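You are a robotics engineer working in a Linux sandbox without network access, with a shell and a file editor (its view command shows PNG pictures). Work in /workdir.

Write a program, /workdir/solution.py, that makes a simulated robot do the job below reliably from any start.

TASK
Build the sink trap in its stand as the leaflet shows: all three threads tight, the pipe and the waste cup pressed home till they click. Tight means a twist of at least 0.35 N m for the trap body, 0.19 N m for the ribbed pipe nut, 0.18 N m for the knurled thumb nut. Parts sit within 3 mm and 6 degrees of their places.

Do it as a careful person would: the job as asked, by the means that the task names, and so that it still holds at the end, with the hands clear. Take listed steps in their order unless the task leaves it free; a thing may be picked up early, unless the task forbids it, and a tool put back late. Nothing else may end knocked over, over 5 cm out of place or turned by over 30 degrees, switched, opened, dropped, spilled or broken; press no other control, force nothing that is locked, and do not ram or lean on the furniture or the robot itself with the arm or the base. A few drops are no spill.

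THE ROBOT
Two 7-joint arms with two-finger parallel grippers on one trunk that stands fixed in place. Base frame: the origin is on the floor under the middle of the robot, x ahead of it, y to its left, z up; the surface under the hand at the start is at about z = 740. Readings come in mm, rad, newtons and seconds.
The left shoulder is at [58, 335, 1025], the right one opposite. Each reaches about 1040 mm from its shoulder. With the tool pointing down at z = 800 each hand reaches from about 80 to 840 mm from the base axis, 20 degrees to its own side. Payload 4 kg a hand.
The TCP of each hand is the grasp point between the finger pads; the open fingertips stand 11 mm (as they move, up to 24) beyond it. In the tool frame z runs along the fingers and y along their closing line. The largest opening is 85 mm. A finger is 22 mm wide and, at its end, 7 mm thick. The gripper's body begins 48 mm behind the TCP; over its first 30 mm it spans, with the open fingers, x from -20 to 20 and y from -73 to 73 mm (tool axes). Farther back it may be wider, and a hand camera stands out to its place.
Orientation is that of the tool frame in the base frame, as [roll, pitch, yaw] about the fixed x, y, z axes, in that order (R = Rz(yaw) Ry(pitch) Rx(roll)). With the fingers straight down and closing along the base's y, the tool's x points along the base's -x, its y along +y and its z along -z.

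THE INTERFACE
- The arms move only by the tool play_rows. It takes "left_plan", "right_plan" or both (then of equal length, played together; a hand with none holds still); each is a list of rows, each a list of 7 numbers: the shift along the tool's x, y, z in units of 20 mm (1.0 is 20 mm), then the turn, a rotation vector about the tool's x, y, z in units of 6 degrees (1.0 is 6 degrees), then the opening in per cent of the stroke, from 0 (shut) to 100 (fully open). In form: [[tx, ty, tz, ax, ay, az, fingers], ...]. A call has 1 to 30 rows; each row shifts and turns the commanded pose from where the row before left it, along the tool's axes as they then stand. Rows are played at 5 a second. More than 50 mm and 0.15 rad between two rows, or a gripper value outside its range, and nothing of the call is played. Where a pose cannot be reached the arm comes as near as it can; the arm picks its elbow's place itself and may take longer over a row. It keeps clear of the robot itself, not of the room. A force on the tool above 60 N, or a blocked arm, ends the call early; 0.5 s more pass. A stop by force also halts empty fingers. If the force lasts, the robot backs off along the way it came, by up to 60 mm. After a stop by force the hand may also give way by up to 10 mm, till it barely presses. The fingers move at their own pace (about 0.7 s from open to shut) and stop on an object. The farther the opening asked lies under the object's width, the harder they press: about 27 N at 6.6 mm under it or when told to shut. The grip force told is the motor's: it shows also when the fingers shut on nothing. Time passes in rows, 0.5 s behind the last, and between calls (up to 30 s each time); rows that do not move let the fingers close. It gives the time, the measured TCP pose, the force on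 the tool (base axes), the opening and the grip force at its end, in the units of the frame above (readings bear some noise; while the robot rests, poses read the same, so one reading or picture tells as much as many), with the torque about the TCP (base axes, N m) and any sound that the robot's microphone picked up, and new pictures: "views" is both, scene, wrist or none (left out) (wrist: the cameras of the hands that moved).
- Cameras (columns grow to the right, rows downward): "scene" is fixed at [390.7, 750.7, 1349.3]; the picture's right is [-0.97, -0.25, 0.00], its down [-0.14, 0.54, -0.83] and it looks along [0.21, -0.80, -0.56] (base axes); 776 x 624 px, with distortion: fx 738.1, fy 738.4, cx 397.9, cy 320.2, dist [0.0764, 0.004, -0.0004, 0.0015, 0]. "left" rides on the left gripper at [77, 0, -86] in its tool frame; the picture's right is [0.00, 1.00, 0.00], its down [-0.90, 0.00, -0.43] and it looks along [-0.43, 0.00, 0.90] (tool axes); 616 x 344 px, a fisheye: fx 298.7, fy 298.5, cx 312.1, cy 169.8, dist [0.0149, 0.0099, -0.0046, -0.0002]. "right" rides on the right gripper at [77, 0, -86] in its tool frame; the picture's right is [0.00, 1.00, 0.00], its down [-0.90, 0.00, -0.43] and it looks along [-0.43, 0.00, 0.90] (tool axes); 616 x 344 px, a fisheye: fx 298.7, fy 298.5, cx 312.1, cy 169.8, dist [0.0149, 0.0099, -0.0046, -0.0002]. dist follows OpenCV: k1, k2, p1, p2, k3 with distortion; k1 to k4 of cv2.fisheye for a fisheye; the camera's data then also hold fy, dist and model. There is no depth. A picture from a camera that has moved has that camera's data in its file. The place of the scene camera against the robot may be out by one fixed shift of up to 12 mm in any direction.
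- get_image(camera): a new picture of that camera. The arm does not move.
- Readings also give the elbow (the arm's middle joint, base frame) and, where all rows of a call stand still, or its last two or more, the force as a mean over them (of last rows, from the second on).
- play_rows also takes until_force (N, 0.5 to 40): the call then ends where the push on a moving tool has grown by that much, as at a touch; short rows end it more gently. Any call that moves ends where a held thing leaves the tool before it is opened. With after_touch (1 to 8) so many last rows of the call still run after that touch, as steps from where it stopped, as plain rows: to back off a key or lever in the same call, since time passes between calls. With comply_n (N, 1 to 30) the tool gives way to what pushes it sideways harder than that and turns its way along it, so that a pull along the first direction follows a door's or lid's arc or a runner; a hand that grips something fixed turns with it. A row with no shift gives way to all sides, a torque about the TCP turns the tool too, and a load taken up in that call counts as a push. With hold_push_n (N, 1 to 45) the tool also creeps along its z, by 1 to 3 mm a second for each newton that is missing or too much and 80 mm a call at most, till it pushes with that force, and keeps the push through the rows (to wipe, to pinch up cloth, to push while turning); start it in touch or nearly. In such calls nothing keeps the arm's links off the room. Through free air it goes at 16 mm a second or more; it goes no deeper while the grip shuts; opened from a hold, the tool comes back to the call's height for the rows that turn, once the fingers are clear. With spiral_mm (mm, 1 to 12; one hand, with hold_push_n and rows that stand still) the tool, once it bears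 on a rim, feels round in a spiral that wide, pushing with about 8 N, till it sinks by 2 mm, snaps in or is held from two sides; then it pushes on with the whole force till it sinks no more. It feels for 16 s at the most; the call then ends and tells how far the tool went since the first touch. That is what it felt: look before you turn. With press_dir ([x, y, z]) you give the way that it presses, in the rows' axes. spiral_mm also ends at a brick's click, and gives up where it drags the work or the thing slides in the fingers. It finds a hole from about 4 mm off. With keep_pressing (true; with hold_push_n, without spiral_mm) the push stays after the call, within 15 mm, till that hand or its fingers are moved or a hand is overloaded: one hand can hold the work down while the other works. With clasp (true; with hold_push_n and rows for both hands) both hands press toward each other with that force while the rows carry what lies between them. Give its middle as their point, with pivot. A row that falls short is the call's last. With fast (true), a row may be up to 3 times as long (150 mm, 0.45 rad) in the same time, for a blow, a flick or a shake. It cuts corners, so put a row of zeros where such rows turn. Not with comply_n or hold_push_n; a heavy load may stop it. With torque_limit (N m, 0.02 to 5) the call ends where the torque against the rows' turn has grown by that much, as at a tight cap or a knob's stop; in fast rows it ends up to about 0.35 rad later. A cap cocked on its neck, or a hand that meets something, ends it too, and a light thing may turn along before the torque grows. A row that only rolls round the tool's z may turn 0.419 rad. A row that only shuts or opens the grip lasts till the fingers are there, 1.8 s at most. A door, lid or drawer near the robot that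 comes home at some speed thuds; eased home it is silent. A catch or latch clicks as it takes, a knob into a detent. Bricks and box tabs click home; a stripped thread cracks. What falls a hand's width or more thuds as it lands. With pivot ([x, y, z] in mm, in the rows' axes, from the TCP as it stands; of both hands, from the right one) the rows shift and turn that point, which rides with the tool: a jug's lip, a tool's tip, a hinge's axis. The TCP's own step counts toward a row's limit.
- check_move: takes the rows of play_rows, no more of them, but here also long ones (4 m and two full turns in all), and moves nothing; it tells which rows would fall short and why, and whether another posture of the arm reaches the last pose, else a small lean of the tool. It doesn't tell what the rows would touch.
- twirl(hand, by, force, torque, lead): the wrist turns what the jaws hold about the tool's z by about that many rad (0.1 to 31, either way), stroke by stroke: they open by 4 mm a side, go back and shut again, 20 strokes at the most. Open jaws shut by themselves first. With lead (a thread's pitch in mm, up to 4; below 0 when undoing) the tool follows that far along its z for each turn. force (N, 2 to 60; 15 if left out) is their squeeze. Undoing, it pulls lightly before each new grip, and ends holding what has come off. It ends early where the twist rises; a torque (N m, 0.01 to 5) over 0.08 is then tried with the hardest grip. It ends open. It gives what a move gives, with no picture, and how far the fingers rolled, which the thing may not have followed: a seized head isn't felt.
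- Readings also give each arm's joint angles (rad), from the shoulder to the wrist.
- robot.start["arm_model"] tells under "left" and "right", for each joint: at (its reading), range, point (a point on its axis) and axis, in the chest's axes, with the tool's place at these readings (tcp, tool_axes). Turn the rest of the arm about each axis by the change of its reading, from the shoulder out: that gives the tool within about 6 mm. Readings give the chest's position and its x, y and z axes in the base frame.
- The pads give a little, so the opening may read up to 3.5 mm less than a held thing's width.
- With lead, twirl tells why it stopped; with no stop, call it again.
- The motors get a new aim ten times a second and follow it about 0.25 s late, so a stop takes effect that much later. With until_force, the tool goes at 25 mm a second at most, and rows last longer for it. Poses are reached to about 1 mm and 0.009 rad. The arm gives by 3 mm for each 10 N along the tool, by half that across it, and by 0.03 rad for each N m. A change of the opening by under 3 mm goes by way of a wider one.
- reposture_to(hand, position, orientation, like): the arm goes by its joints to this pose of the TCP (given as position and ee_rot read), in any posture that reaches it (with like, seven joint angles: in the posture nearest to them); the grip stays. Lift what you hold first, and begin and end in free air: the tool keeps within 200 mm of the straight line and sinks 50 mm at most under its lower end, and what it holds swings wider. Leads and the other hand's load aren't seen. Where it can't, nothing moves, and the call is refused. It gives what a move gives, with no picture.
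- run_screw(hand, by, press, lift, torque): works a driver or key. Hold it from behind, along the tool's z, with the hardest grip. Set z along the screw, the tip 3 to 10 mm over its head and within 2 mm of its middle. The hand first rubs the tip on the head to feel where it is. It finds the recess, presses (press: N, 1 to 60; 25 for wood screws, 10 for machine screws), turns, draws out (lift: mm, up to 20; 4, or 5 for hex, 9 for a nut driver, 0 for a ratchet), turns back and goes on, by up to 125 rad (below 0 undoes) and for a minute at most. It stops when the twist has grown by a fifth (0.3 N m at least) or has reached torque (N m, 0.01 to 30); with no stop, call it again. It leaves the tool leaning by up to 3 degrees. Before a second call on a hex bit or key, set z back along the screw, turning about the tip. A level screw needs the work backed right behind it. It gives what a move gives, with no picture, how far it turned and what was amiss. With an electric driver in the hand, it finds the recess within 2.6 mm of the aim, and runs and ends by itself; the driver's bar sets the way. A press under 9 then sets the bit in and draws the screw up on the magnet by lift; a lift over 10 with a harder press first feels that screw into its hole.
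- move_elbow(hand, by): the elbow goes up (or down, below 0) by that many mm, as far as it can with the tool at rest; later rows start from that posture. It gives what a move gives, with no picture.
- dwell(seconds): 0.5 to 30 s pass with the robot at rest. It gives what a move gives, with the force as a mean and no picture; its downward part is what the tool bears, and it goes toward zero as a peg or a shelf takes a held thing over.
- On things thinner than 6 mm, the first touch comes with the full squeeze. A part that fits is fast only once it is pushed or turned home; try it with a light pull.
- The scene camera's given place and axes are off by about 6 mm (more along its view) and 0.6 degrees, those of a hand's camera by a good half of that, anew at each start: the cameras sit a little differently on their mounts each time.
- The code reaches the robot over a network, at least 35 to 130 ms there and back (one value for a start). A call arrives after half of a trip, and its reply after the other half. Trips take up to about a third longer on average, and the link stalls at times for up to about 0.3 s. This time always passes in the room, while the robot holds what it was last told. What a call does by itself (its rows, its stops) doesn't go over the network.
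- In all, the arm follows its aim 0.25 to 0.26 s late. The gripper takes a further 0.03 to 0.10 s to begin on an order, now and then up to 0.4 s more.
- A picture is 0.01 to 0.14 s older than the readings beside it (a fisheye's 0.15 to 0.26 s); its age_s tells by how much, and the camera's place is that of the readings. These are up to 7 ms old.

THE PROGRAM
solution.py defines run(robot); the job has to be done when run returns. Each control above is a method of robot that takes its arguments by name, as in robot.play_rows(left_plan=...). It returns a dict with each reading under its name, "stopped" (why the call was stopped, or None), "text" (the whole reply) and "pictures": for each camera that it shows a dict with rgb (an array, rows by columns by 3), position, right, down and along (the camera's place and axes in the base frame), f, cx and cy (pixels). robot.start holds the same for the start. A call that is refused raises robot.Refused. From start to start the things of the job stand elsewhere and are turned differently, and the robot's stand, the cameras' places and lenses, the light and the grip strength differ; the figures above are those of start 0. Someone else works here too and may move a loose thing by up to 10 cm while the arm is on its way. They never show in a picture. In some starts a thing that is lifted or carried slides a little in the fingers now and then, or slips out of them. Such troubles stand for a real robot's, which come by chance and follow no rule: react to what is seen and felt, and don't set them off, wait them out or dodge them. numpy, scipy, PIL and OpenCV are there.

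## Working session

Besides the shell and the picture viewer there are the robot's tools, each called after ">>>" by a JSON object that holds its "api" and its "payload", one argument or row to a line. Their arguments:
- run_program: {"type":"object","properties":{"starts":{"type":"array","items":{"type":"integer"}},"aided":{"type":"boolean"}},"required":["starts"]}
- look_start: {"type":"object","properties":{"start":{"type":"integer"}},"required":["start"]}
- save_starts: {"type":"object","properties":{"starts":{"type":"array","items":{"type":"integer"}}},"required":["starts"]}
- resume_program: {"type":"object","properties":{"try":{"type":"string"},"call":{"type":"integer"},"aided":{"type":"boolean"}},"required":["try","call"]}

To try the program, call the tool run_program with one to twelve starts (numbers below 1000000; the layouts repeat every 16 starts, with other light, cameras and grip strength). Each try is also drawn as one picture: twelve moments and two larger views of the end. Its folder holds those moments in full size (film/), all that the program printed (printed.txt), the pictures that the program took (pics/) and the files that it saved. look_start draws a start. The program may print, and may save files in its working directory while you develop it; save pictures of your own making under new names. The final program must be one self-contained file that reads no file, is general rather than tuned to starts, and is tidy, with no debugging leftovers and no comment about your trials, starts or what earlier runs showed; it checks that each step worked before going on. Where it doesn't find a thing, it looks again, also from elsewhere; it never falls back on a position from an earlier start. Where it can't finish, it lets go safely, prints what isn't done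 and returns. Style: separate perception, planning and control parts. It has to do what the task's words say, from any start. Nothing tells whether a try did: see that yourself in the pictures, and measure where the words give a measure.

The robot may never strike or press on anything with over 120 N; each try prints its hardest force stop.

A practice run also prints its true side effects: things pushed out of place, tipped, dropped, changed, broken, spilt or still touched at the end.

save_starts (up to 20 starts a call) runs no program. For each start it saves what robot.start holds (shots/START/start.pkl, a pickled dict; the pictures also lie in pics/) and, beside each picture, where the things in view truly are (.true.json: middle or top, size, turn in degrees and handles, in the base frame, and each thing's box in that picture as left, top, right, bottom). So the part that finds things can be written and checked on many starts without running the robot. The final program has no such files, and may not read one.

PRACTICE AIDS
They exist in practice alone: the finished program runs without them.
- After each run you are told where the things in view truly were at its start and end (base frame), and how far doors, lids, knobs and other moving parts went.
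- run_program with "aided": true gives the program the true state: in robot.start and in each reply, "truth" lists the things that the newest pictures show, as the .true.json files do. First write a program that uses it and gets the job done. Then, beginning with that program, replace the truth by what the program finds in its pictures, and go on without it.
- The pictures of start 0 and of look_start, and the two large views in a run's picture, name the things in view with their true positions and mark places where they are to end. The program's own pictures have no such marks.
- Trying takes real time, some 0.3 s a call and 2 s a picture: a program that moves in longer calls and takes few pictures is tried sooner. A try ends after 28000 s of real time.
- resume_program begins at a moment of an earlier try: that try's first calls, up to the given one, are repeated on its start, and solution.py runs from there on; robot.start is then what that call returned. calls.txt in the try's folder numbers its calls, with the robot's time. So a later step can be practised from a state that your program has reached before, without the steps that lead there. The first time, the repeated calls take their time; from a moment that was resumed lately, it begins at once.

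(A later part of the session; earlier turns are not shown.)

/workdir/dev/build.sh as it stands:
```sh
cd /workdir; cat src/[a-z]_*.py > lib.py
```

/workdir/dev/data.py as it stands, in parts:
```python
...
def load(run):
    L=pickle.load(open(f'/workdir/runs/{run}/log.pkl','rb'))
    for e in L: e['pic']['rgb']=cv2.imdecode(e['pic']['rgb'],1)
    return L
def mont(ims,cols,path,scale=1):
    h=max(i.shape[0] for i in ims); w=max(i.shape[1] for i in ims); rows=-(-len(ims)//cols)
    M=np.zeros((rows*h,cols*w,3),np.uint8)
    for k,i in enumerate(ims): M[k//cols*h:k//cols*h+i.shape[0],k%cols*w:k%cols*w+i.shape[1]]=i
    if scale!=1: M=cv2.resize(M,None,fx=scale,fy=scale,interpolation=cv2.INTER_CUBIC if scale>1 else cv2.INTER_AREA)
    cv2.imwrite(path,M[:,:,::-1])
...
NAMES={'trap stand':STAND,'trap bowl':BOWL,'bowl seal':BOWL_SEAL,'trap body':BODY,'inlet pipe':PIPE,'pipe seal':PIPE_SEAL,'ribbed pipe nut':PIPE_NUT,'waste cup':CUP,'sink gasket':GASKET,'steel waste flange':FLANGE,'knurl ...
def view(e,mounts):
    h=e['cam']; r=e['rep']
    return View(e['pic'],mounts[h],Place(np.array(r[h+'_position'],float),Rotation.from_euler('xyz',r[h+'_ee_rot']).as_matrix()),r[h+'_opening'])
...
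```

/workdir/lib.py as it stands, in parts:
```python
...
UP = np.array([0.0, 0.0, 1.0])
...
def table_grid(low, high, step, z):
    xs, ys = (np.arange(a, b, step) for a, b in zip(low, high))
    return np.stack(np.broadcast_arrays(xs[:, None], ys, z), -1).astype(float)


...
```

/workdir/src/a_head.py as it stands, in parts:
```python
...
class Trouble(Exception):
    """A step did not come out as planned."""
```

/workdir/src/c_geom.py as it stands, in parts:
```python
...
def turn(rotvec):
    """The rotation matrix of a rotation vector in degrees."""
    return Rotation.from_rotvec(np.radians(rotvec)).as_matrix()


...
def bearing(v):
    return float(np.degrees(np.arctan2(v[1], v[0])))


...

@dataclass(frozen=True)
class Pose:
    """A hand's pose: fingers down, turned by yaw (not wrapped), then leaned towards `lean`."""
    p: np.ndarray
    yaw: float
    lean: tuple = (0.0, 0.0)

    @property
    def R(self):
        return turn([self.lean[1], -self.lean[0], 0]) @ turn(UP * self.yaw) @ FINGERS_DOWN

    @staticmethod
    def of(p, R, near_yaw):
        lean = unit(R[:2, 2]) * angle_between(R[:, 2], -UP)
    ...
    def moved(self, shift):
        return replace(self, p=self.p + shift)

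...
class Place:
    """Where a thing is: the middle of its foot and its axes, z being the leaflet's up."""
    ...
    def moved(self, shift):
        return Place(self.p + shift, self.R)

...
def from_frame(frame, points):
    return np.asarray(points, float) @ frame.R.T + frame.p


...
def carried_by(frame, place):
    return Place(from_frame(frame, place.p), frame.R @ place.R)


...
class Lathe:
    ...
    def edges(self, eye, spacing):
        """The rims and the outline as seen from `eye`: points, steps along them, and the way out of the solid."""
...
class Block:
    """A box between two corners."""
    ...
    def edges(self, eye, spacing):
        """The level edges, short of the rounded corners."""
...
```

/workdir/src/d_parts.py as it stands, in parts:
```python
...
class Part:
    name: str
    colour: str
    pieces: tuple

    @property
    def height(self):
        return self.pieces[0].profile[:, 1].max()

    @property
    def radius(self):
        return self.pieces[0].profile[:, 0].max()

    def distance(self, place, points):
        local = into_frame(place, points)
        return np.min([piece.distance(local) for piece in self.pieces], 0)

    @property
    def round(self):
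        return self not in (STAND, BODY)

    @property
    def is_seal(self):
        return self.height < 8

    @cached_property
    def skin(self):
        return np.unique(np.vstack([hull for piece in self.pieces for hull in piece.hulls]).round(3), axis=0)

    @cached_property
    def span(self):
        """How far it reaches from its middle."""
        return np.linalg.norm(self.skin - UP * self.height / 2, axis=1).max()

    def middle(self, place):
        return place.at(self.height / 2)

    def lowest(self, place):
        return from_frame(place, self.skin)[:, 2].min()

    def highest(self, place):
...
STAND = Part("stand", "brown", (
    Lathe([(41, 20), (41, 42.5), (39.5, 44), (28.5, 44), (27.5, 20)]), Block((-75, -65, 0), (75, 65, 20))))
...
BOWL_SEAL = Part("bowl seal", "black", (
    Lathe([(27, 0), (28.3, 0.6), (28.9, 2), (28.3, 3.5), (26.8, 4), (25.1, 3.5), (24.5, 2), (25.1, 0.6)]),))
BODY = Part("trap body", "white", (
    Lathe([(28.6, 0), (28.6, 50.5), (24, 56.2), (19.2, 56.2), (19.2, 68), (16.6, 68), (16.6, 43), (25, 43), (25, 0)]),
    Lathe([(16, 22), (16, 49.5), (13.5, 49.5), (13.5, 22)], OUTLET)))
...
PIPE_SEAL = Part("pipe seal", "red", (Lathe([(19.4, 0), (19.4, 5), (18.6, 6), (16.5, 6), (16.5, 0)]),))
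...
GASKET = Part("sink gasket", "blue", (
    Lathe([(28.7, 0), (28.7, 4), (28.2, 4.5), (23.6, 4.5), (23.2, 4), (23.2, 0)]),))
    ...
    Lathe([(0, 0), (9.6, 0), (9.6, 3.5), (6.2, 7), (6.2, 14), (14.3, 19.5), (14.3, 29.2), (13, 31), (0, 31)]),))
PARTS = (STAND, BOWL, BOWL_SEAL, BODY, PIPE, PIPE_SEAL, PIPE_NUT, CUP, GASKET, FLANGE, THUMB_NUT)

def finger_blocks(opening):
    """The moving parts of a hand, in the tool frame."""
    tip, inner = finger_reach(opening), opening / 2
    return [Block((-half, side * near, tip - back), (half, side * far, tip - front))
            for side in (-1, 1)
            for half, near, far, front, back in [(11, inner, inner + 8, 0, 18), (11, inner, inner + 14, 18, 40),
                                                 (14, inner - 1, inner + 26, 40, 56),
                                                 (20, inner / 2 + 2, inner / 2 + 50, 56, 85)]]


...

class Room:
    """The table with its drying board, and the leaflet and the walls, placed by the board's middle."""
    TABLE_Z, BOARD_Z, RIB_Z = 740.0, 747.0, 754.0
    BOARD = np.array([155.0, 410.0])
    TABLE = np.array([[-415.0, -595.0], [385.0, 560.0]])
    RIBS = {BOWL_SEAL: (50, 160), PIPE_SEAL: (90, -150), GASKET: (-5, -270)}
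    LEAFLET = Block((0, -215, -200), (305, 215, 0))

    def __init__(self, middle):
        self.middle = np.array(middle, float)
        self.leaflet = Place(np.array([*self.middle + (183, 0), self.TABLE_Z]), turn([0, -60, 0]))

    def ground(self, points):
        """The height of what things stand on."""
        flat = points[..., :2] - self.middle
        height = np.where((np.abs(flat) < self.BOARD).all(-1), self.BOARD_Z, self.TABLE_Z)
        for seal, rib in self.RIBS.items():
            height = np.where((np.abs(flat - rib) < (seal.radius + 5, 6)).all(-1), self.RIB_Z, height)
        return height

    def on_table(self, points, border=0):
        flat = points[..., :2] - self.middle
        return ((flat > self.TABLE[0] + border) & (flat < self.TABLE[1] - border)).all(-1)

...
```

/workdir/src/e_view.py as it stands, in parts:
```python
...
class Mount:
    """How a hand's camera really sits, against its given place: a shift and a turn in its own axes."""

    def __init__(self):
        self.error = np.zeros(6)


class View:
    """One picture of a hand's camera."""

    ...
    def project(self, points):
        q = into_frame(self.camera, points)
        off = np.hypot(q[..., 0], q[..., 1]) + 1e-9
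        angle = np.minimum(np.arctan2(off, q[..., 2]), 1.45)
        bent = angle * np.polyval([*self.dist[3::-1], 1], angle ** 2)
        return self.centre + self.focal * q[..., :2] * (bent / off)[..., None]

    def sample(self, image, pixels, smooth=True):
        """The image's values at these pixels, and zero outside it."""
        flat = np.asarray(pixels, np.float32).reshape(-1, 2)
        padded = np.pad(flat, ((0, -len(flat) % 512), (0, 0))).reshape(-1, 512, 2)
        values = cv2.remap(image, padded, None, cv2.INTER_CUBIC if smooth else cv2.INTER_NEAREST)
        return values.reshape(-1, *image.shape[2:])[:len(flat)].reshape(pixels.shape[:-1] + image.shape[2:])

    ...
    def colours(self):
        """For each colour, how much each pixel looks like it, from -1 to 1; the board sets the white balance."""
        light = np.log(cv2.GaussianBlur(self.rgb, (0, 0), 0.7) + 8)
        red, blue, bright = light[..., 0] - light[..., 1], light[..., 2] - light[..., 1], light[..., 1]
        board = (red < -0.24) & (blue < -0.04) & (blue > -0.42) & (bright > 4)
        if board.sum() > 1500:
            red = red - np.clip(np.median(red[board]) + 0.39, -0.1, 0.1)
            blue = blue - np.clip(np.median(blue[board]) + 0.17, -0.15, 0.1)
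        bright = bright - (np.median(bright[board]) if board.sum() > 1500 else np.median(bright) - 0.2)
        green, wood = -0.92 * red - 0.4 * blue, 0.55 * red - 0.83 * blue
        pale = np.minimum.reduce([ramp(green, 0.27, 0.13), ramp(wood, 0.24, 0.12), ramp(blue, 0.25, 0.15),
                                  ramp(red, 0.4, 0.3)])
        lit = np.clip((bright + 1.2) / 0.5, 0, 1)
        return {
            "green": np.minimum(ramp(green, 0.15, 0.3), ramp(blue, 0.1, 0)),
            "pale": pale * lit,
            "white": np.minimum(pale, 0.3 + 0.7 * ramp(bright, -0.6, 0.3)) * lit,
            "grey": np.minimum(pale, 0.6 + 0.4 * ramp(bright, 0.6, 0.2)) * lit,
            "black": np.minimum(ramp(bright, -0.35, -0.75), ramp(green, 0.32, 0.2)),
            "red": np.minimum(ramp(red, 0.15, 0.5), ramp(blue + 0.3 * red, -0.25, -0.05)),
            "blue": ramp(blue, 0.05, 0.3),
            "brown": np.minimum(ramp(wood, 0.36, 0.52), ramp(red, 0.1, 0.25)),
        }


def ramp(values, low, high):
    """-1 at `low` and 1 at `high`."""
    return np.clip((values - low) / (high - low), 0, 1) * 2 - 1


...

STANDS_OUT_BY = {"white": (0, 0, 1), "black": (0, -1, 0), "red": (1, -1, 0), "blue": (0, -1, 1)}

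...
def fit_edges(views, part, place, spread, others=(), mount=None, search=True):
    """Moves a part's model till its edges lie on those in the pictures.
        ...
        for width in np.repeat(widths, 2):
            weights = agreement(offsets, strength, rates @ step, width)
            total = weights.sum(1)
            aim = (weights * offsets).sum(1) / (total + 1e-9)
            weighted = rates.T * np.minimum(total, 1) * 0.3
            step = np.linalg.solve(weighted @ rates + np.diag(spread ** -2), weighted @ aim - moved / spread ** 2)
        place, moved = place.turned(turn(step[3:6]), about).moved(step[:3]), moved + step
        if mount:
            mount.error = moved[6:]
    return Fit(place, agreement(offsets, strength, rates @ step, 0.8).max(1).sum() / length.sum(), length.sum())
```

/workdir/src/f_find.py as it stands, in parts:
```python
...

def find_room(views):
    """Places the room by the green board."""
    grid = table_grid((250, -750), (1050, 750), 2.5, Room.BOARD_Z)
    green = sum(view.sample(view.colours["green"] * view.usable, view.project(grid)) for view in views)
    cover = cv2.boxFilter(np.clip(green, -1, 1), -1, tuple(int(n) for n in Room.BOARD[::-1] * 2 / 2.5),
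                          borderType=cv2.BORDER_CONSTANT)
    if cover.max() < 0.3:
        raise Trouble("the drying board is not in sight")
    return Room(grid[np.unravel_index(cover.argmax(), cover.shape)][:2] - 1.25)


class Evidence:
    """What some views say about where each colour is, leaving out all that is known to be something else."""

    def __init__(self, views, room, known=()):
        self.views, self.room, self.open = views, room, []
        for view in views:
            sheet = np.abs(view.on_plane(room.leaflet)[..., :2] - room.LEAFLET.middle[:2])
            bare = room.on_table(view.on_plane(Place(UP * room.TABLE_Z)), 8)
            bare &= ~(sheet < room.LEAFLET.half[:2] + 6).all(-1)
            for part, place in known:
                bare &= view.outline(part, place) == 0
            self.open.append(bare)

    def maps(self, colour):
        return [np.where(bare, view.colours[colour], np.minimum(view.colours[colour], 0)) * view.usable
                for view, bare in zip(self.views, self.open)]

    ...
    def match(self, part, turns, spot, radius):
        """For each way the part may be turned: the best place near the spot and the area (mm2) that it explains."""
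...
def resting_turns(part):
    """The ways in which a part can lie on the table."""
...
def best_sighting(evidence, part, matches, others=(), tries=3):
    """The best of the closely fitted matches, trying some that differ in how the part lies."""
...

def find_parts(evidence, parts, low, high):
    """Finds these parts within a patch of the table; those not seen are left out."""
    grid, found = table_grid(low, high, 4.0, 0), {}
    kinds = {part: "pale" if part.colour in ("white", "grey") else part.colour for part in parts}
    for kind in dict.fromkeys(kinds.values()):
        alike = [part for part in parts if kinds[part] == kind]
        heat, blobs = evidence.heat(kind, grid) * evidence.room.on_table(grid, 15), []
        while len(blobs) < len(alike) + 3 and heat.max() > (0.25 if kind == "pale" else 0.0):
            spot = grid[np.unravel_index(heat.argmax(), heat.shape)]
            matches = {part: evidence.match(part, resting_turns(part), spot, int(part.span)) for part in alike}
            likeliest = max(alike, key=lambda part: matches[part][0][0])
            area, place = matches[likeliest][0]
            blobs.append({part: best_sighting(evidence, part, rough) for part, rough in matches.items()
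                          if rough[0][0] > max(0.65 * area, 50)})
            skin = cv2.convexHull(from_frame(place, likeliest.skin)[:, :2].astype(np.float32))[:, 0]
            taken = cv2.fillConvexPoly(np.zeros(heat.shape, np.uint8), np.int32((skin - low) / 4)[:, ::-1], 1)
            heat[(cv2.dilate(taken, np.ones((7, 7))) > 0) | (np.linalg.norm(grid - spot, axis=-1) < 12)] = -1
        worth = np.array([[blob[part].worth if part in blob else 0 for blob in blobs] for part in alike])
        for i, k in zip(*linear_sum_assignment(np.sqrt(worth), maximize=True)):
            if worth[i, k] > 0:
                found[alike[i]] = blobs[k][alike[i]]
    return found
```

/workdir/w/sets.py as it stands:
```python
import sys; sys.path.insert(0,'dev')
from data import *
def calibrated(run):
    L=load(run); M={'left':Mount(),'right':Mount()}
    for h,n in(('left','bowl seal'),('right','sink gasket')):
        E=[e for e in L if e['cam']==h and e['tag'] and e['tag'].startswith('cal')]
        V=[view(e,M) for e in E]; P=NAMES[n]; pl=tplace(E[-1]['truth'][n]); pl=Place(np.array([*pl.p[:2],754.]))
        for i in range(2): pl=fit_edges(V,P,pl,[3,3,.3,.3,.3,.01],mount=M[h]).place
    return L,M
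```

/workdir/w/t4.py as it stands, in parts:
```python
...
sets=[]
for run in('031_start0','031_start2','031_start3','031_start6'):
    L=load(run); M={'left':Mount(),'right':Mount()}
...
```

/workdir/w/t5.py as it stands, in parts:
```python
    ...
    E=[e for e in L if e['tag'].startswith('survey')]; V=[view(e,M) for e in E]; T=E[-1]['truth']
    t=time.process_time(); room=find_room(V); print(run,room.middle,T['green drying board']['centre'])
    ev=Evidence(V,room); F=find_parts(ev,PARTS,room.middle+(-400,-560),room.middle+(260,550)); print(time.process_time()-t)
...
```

View /workdir/w/a.png

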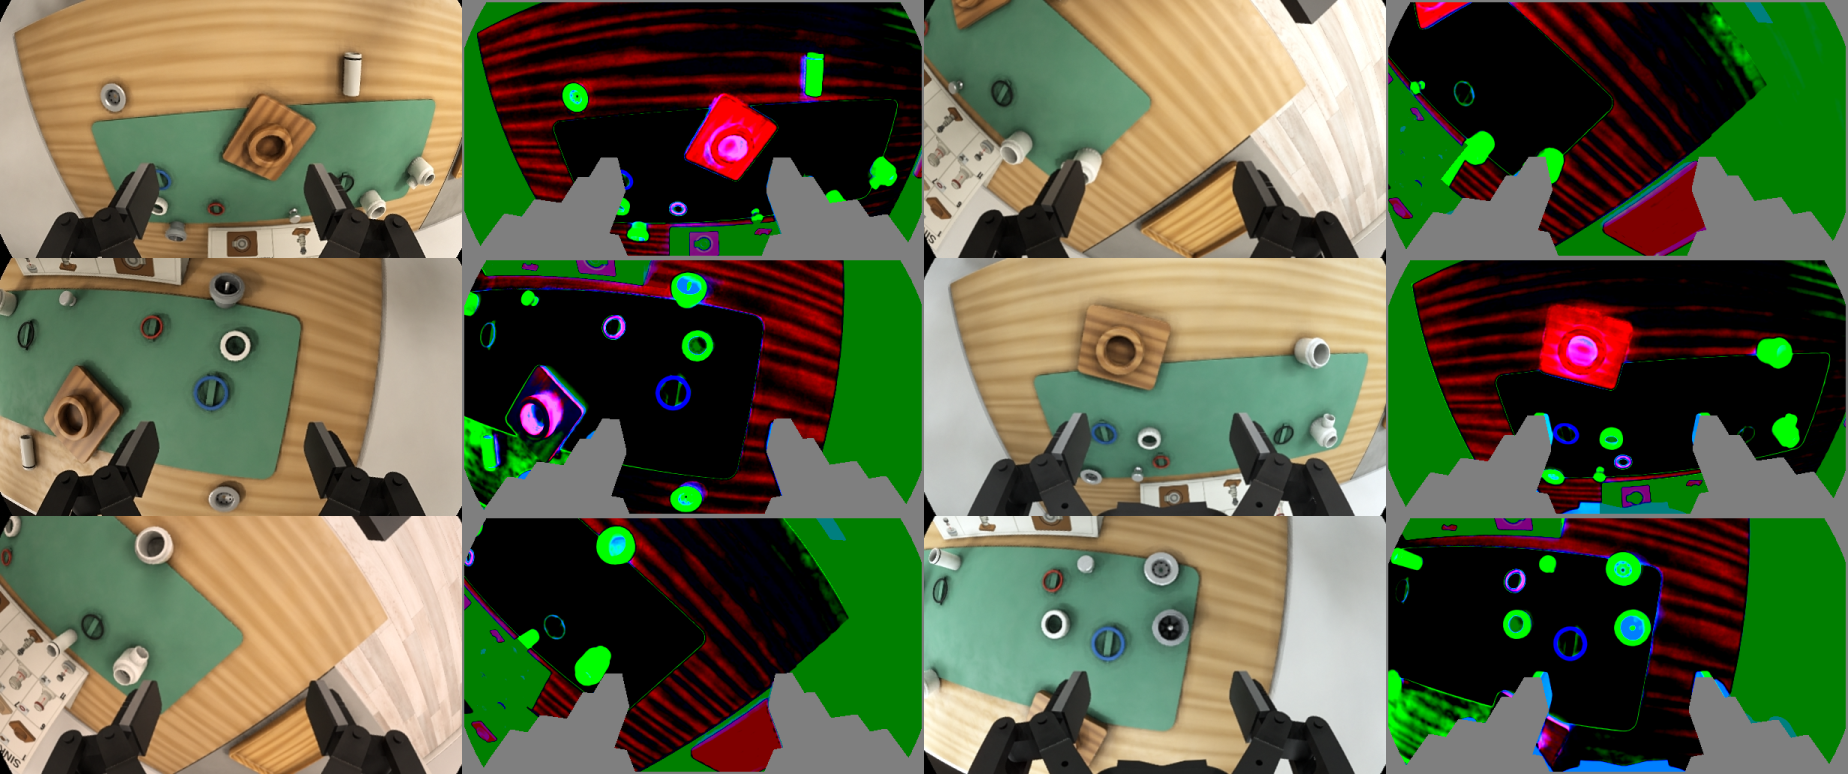

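```bash
cd /workdir; cat > w/t6.py <<'E'
from sets import *
ims=[]
for run in ('031_start0','031_start3','031_start2'):
    L,M=calibrated(run)
    E=[e for e in L if e['tag'].startswith('survey')]; V=[view(e,M) for e in E]; T=E[-1]['truth']; room=Room(T['green drying board']['centre'][:2])
    def rect(fr,lo,hi,step,VV):
        g=from_frame(fr,table_grid(lo,hi,step,0)); S=np.array([np.where(v.sample(v.usable,v.project(g),False)[...,None]>0,v.sample(v.rgb,v.project(g)),np.nan) for v in VV])
        return np.nan_to_num(np.nanmedian(S,0)).clip(0,255).astype(np.uint8)[::-1,::-1].copy()
    a=rect(Place(np.array([*room.middle,740])),(-450,-650),(450,750),2.5,V)
    for y in range(-600,751,100): cv2.line(a,(int((750-y)/2.5),350),(int((750-y)/2.5),360),(255,0,0)); cv2.putText(a,str(y),(int((750-y)/2.5)-14,345),0,.35,(255,0,0))
    for x in range(-400,451,100): cv2.putText(a,'-'+str(x),(0,int((450-x)/2.5)+3),0,.35,(255,0,0))
    b=rect(room.leaflet,(-30,-280),(330,280),1,[V[1],V[0],V[2],V[3],V[6],V[7]]); cv2.rectangle(b,(280-215,330-305),(280+215,330),(255,0,0))
    ims+=[a,b]
mont(ims[::2]+ims[1::2],3,'w/a.png',1.1)
E
OMP_NUM_THREADS=1 python w/t6.py 2>/dev/null
```

```text
(no output)
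```

View /workdir/w/a.png

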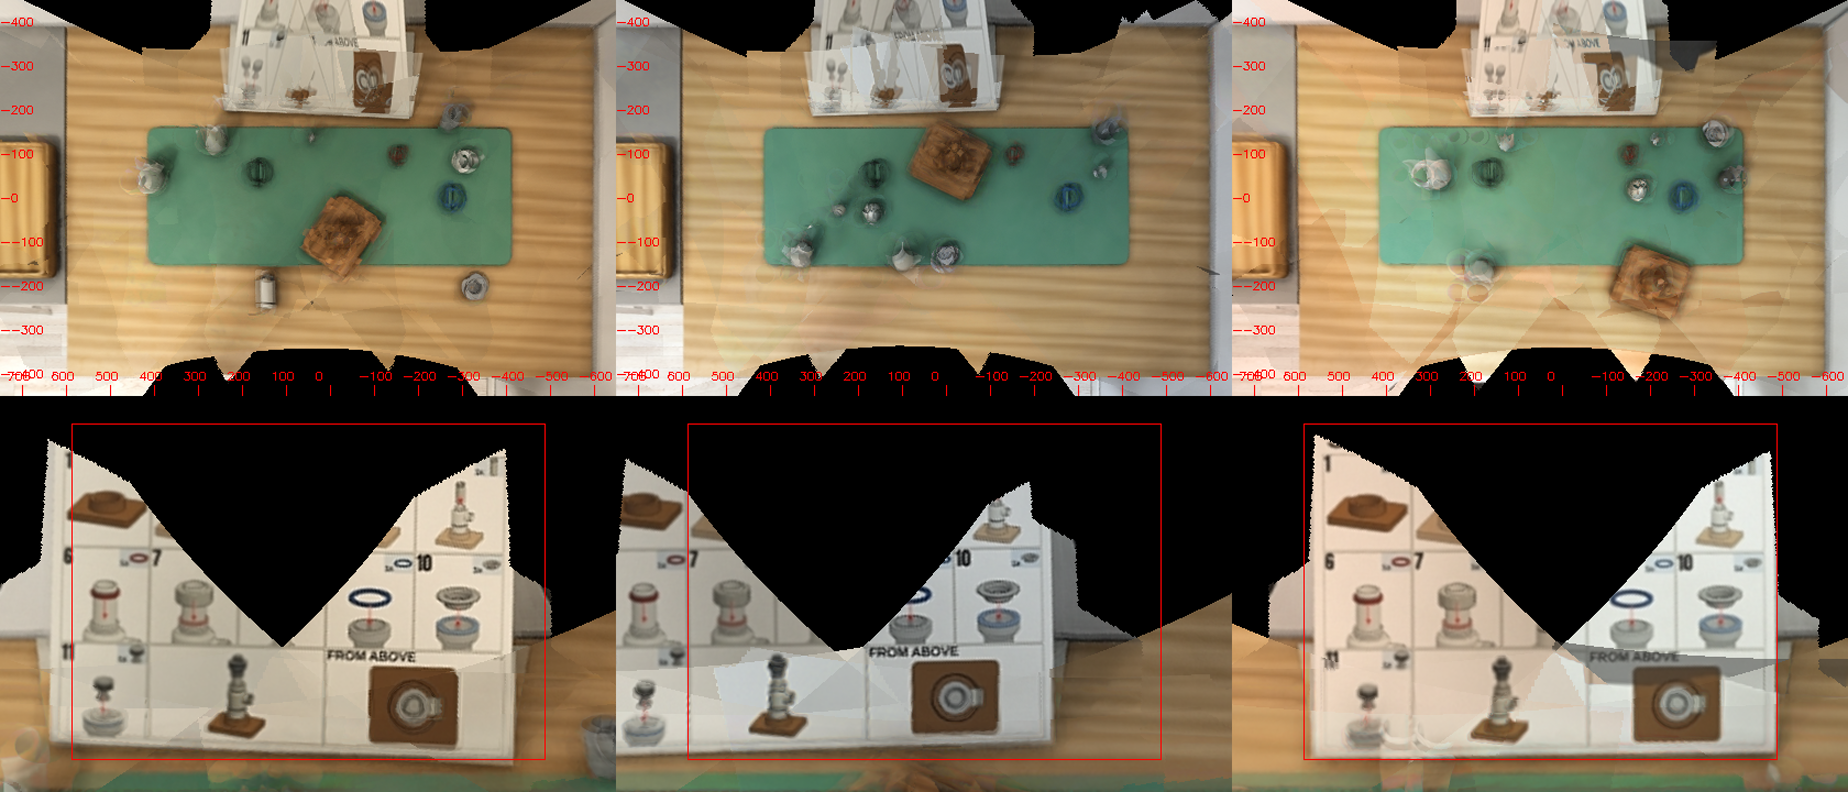

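```bash
cd /workdir; python - <<'E'
s=open('src/d_parts.py').read()
a=s.index("class Room:")
b=s.index("    def ground(self")
s=s[:a]+'''@dataclass(frozen=True)
class Room:
    """The table with its drying board and the walls, placed by the board's middle, and the leaflet."""
    middle: np.ndarray
    leaflet: Place

    TABLE_Z, BOARD_Z, RIB_Z = 740.0, 747.0, 754.0
    BOARD = np.array([155.0, 410.0])
    TABLE = np.array([[-415.0, -595.0], [385.0, 595.0]])
    RIBS = {BOWL_SEAL: (50, 160), PIPE_SEAL: (90, -150), GASKET: (-5, -270)}
    LEAFLET = Block((0, -212, -200), (305, 212, 0))

'''+s[b:]
s=s.replace('''PARTS = (STAND''','''DRYING_BOARD = Part("drying board", "green", (Block((-155, -410, 0), (155, 410, 7)),))
PARTS = (STAND''')
s=s.replace('''    @property
    def height(self):
        return self.pieces[0].profile[:, 1].max()

    @property
    def radius(self):
        return self.pieces[0].profile[:, 0].max()
''','''    @cached_property
    def height(self):
        return self.skin[:, 2].max()

    @cached_property
    def radius(self):
        return self.pieces[0].profile[:, 0].max()
''')
open('src/d_parts.py','w').write(s)
s=open('src/e_view.py').read()
s=s.replace('''"black": np.minimum(ramp(bright, -0.35, -0.75), ramp(green, 0.32, 0.2)),''','''"black": np.minimum.reduce([ramp(bright, -0.3, -0.6), ramp(groove, 0.25, 0.65), ramp(green, 0.42, 0.3)]),''')
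s=s.replace('''        lit = np.clip''','''        groove = cv2.morphologyEx(bright, cv2.MORPH_BLACKHAT, np.ones((17, 17), np.uint8))
        lit = np.clip''')
s=s.replace('''    @property
    def camera(self):
        return carried_by(self.given, Place(self.mount.error[:3], turn(self.mount.error[3:])))''','''    @property
    def camera(self):
        return carried_by(self.given, self.mount.place)''')
s=s.replace('''    def __init__(self):
        self.error = np.zeros(6)
''','''    def __init__(self):
        self.set(np.zeros(6))

    def set(self, error):
        self.error, self.place = error, Place(error[:3], turn(error[3:]))
''').replace("            mount.error = moved[6:]","            mount.set(moved[6:])")
s=s.replace('''STANDS_OUT_BY = {"white"''','''STANDS_OUT_BY = {"white"''')
s=s.replace("[(11, inner, inner + 8, 0, 18)","[(11, inner, inner + 8, 0, 18)")
open('src/e_view.py','w').write(s)
s=open('src/f_find.py').read()
a=s.index("def find_room"); b=s.index("class Evidence")
s=s[:a]+'''def seen_as(views, colour, points):
    """From -1 to 1: whether the views show that colour at these points."""
    votes = sum(view.sample(view.colours[colour] * view.usable, view.project(points), False) for view in views)
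    return np.clip(votes, -1, 1)


def find_room(views):
    """Places the board and the leaflet, and takes the cameras' mounts roughly from the board's edges."""
    grid = table_grid((250, -750), (1050, 750), 2.5, Room.BOARD_Z)
    size = tuple(int(n) for n in Room.BOARD[::-1] * 2 / 2.5)
    cover = cv2.boxFilter(seen_as(views, "green", grid), -1, size, borderType=cv2.BORDER_CONSTANT)
    if cover.max() < 0.3:
        raise Trouble("the drying board is not in sight")
    rough = Place(np.array([*grid[np.unravel_index(cover.argmax(), cover.shape)][:2], Room.TABLE_Z]))
    fits = [fit_edges([view for view in views if view.mount is mount], DRYING_BOARD, rough,
                      (3, 3, 0.5, 0.05, 0.05, 0.1), mount=mount) for mount in {view.mount for view in views}]
    middle = np.mean([fit.place.p for fit in fits], 0)
    return Room(middle[:2], find_leaflet(views, middle))


def find_leaflet(views, board):
    """The leaflet's sheet: pale just inside its lower edges, and not so just outside."""
    across, up = np.linspace(-200, 200, 21), np.linspace(10, 70, 7)
    inside = [(6, y, 0) for y in across] + [(x, y, 0) for x in up for y in (-206, 206)]
    outside = [(-4, y, 7) for y in across] + [(x, y, 0) for x in up for y in (-216, 216)]
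    places = [Place(board + (x, y, 0), turn(UP * yaw) @ turn([0, -60, 0]))
              for x in range(170, 205, 5) for y in range(-200, 201, 5) for yaw in range(-6, 7, 2)]
    pale = seen_as(views, "pale", np.array([from_frame(place, inside + outside) for place in places]))
    return places[np.argmax(pale @ np.repeat([1, -1], len(inside)))]


'''+s[b:]
s=s.replace('''    def __init__(self, views, room, known=()):
        self.views, self.room, self.open = views, room, []''','''    def __init__(self, views, room, known=()):
        self.views, self.room, self.open, self.made = views, room, [], {}''')
s=s.replace('''        return [np.where(bare, view.colours[colour], np.minimum(view.colours[colour], 0)) * view.usable
                for view, bare in zip(self.views, self.open)]''','''        if colour not in self.made:
            self.made[colour] = [np.minimum(view.colours[colour], bare) * view.usable
                                 for view, bare in zip(self.views, self.open)]
        return self.made[colour]''')
a=s.index("def find_parts")
s=s[:a]+'''def find_alike(evidence, parts, colour, grid):
    """Finds parts of one colour within a grid on the table; those not seen are left out."""
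    heat, blobs = evidence.heat(colour, grid) * evidence.room.on_table(grid, 15), []
    while len(blobs) < len(parts) + 3 and heat.max() > (0.25 if colour == "pale" else 0.0):
        spot = grid[np.unravel_index(heat.argmax(), heat.shape)]
        matches = {part: evidence.match(part, resting_turns(part), spot, int(part.span)) for part in parts}
        likeliest = max(parts, key=lambda part: matches[part][0][0])
        area, place = matches[likeliest][0]
        blobs.append({part: best_sighting(evidence, part, rough) for part, rough in matches.items()
                      if rough[0][0] > max(0.7 * area, 50)})
        skin = (from_frame(place, likeliest.skin) - grid[0, 0])[:, 1::-1] / (grid[1, 0, 0] - grid[0, 0, 0])
        taken = cv2.fillConvexPoly(np.zeros(heat.shape, np.uint8), cv2.convexHull(np.int32(skin)), 1)
        heat[(cv2.dilate(taken, np.ones((7, 7))) > 0) | (np.linalg.norm(grid - spot, axis=-1) < 12)] = -1
    worth = np.array([[blob[part].worth if part in blob else 0 for blob in blobs] for part in parts])
    return {parts[i]: blobs[k][parts[i]]
            for i, k in zip(*linear_sum_assignment(np.sqrt(worth), maximize=True)) if worth[i, k] > 0}


def find_parts(views, room, parts, known=()):
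    """Finds these parts anywhere on the table, the large ones first so that they explain their pixels."""
    grid, found = table_grid(room.middle + room.TABLE[0], room.middle + room.TABLE[1], 4.0, 0), {}
    for colour in ("pale", "brown", "blue", "red", "black"):
        alike = [part for part in parts if colour == ("pale" if part.colour in ("white", "grey") else part.colour)]
        if alike:
            evidence = Evidence(views, room, [*known, *((part, seen.place) for part, seen in found.items())])
            found.update(find_alike(evidence, alike, colour, grid))
    return found
'''
open('src/f_find.py','w').write(s)
E
cat > w/t5.py <<'E'
from sets import *
import time
ims=[]
for run in sys.argv[1:]:
    L=load(run); M={'left':Mount(),'right':Mount()}
    E=[e for e in L if e['tag'].startswith('survey')]; V=[view(e,M) for e in E]; T=E[-1]['truth']
    t=time.process_time(); room=find_room(V); print(run,room.middle,T['green drying board']['centre'],room.leaflet.p,bearing(room.leaflet.R[:,1]),M['left'].error,M['right'].error)
    F=find_parts(V,room,PARTS); print(time.process_time()-t); ev=Evidence(V,room)
    for n,P in NAMES.items():
        if P not in F: print('  MISSING',n); continue
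        s=F[P]; c=P.middle(s.place)+(s.place.R[:,0]*10.5 if P is BODY else 0)
        print('  %-20s'%n,(c-T[n]['centre']).round(1),'tilt %.0f/%d yaw %.0f/%.0f area %.0f share %.2f edges %.2f'%(s.place.tilt,T[n]['tilt'],s.place.yaw,T[n]['yaw'],s.area,s.share,s.edges))
    for k in(0,3,4):
        v=V[k]; ims.append(v.rgb.astype(np.uint8)); ims.append(np.uint8(127+127*np.dstack([ev.maps('brown')[k],ev.maps('pale')[k],np.maximum.reduce([ev.maps(c)[k] for c in('red','blue','black')])])))
mont(ims[:12],4,'w/a.png',.75)
E
sh dev/build.sh; export OMP_NUM_THREADS=1; python w/t5.py 031_start0 031_start2 > w/o1 & python -m cProfile -o w/prof w/t5.py 031_start3 031_start6 > w/o2; wait; cat w/o1 w/o2; python -c "
import pstats; pstats.Stats('w/prof').sort_stats('cumtime').print_stats(22)" | cut -c1-140 | tail -24
```

```text
031_start0 [655.6  -40.64] [655.0, -40.0, 747.0] [840.6  -15.64 739.94] 88.0 [ 0.44  0.73 -0.   -0.28  0.04 -0.33] [ 1.58  0.11 -3.53 -0.02  0.04 -0.18]
34.013599579
  trap stand           [ 0.2 -0.2  1.4] tilt 0/0 yaw 147/-33 area 63040 share 0.47 edges 0.63
  trap bowl            [ 0.8 -0.8  1.5] tilt 0/0 yaw 0/50 area 13899 share 0.54 edges 0.73
  bowl seal            [ 1.1 -1.2  0.7] tilt 1/0 yaw 0/-90 area 2143 share 0.49 edges 0.78
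  trap body            [ 1.7 -0.6  0.8] tilt 0/0 yaw -34/-34 area 13718 share 0.58 edges 0.74
  inlet pipe           [ 0.5 -0.6  1.2] tilt 90/90 yaw -47/-89 area 7646 share 0.64 edges 0.70
  pipe seal            [0.5 0.4 2.2] tilt 2/0 yaw -0/-90 area 2305 share 0.63 edges 0.73
  ribbed pipe nut      [0.4 0.6 3.6] tilt 2/0 yaw -0/-82 area 5593 share 0.65 edges 0.84
  waste cup            [ 0.5 -0.   3.2] tilt 17/16 yaw 0/94 area 11405 share 0.75 edges 0.69
  sink gasket          [0.5 0.8 3.5] tilt 1/0 yaw 0/-90 area 4416 share 0.81 edges 0.73
  steel waste flange   [-0.1 -0.1  1.4] tilt 1/0 yaw 0/76 area 10922 share 0.86 edges 0.80
  knurled thumb nut    [ 1.  -0.8  1.7] tilt 1/0 yaw -0/110 area 4686 share 0.59 edges 0.72
031_start2 [656.67   9.79] [655.0, 10.0, 747.0] [841.67   4.79 739.8 ] 90.0 [ 0.19 -0.6  -2.84 -0.13  0.22  0.03] [-0.07  3.5  -9.65 -0.2  -0.03  0.02]
35.701294705
  trap stand           [ 1.2 -0.5  0.7] tilt 2/3 yaw 70/70 area 34918 share 0.33 edges 0.61
  trap bowl            [ 1.  -0.5  0.7] tilt 12/12 yaw -0/117 area 12907 share 0.52 edges 0.73
  bowl seal            [ 2.  -0.8  1. ] tilt 1/0 yaw 0/-90 area 1823 share 0.42 edges 0.86
  trap body            [ 1.1 -1.3  1.7] tilt 1/0 yaw 179/179 area 23336 share 0.75 edges 0.74
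  inlet pipe           [ 1.4 -0.7  2.3] tilt 0/0 yaw 0/50 area 9458 share 0.67 edges 0.73
  pipe seal            [ 1.5 -0.8  1.8] tilt 1/0 yaw -0/-90 area 2465 share 0.66 edges 0.77
  ribbed pipe nut      [ 1.5 -0.7  2.1] tilt 2/0 yaw 0/93 area 7652 share 0.61 edges 0.83
  waste cup            [1.5 0.1 0.2] tilt 4/0 yaw 0/-171 area 9599 share 0.69 edges 0.62
  sink gasket          [ 1.5 -0.4  2.2] tilt 1/0 yaw 0/-90 area 5165 share 0.83 edges 0.76
  steel waste flange   [ 2.  -0.5  2. ] tilt 1/0 yaw 0/7 area 11543 share 0.90 edges 0.81
  knurled thumb nut    [ 2.  -0.6  1.2] tilt 1/0 yaw 0/53 area 3692 share 0.61 edges 0.75
031_start3 [655.12 -91.3 ] [655.0, -90.0, 747.0] [845.12   3.7  740.07] 92.0 [3.8  2.72 2.   0.02 0.13 0.03] [-1.92 -0.96  5.37 -0.13 -0.44  0.43]
43.893589604999995
  trap stand           [ 0.3 -1.2  1.5] tilt 1/0 yaw 63/64 area 90494 share 0.63 edges 0.64
  trap bowl            [-0.4 -1.1  1.3] tilt 0/0 yaw 0/-11 area 8527 share 0.45 edges 0.71
  bowl seal            [ 0.5 -1.8  0.8] tilt 1/0 yaw 0/-90 area 2390 share 0.51 edges 0.78
  trap body            [-0.3 -1.   1.2] tilt 0/0 yaw -29/-29 area 16599 share 0.58 edges 0.72
  inlet pipe           [ 0.  -1.2  1.8] tilt 0/0 yaw 0/-46 area 8744 share 0.51 edges 0.73
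  pipe seal            [ 0.2 -0.9  1.9] tilt 1/0 yaw 0/-90 area 2221 share 0.67 edges 0.77
  ribbed pipe nut      [-0.  -1.2  2. ] tilt 1/0 yaw 0/80 area 8270 share 0.60 edges 0.82
  waste cup            [ 1.  -1.2  0.6] tilt 2/0 yaw -0/-132 area 9120 share 0.73 edges 0.69
  sink gasket          [ 0.3 -1.   2.5] tilt 1/0 yaw 0/-90 area 4185 share 0.87 edges 0.78
  steel waste flange   [-0.  -1.5  2.1] tilt 0/0 yaw 0/153 area 15520 share 0.83 edges 0.76
  knurled thumb nut    [ 0.6 -1.6  1.3] tilt 2/0 yaw 0/36 area 2442 share 0.59 edges 0.77
031_start6 [655.71 -38.93] [655.0, -40.0, 747.0] [845.71 -38.93 739.92] 90.0 [ 1.39  1.37 -5.11 -0.22 -0.    0.37] [-0.45  0.64 -1.29  0.07  0.33 -0.16]
39.123849561
  trap stand           [ 2.7  3.4 -1.6] tilt 1/0 yaw 131/-49 area 58870 share 0.69 edges 0.62
  trap bowl            [ 59.2 229.7  -2.5] tilt 6/0 yaw -0/-43 area 14173 share 0.69 edges 0.48
  bowl seal            [ 1.4  1.7 -1.1] tilt 1/0 yaw 0/-90 area 1892 share 0.59 edges 0.74
  trap body            [ 0.8  2.2 -0.3] tilt 1/0 yaw -141/-141 area 16093 share 0.70 edges 0.70
  inlet pipe           [ 3.2  0.5 -0.8] tilt 0/0 yaw -0/17 area 7830 share 0.79 edges 0.66
  pipe seal            [ 2.   0.1 -1. ] tilt 3/0 yaw -0/-90 area 1891 share 0.70 edges 0.70
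  ribbed pipe nut      [1.2 2.  0.2] tilt 1/0 yaw 0/134 area 5299 share 0.54 edges 0.77
  waste cup            [ 0.4  1.1 -1. ] tilt 1/0 yaw 0/76 area 7135 share 0.73 edges 0.69
  sink gasket          [ 1.3  0.2 -0. ] tilt 1/0 yaw 0/-90 area 3937 share 0.86 edges 0.73
  steel waste flange   [127.1 253.3  19.5] tilt 46/0 yaw 168/-102 area 5672 share 0.67 edges 0.44
  knurled thumb nut    [ 1.5  1.6 -0.9] tilt 3/0 yaw 0/-114 area 2123 share 0.50 edges 0.74
    536/1    0.009    0.000   86.052   86.052 {built-in method builtins.exec}
        1    0.011    0.011   86.052   86.052 w/t5.py:1(<module>)
        2    0.002    0.001   80.424   40.212 /workdir/lib.py:764(find_parts)
       10    0.051    0.005   77.182    7.718 /workdir/lib.py:746(find_alike)
      160    0.405    0.003   44.511    0.278 /workdir/lib.py:564(fit_edges)
       61    0.002    0.000   43.828    0.718 /workdir/lib.py:735(best_sighting)
40781/1685    0.020    0.000   43.814    0.026 {built-in method builtins.max}
      217    0.001    0.000   43.809    0.202 /workdir/lib.py:742(<genexpr>)
      156    0.005    0.000   43.808    0.281 /workdir/lib.py:728(settle)
      172    1.697    0.010   31.383    0.182 /workdir/lib.py:665(match)
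     3792    1.851    0.000   22.261    0.006 /workdir/lib.py:500(visible_edges)
      160    9.860    0.062   15.495    0.097 /workdir/lib.py:544(best_guess)
    21493    2.627    0.000   13.880    0.001 /workdir/lib.py:434(outline)
   148561    6.086    0.000   12.030    0.000 /workdir/lib.py:397(project)
    78158    1.128    0.000   11.006    0.000 /workdir/lib.py:426(paint)
     4968    2.774    0.001    9.159    0.002 /workdir/lib.py:166(edges)
     3792    0.048    0.000    8.463    0.002 /workdir/lib.py:254(distance)
    29762    0.408    0.000    7.090    0.000 /workdir/lib.py:404(sample)
     4968    2.742    0.001    6.961    0.001 /workdir/lib.py:159(distance)
   266763    4.708    0.000    4.708    0.000 {method 'reduce' of 'numpy.ufunc' objects}
     2202    1.060    0.000    4.563    0.002 /workdir/lib.py:518(edge_peaks)
```

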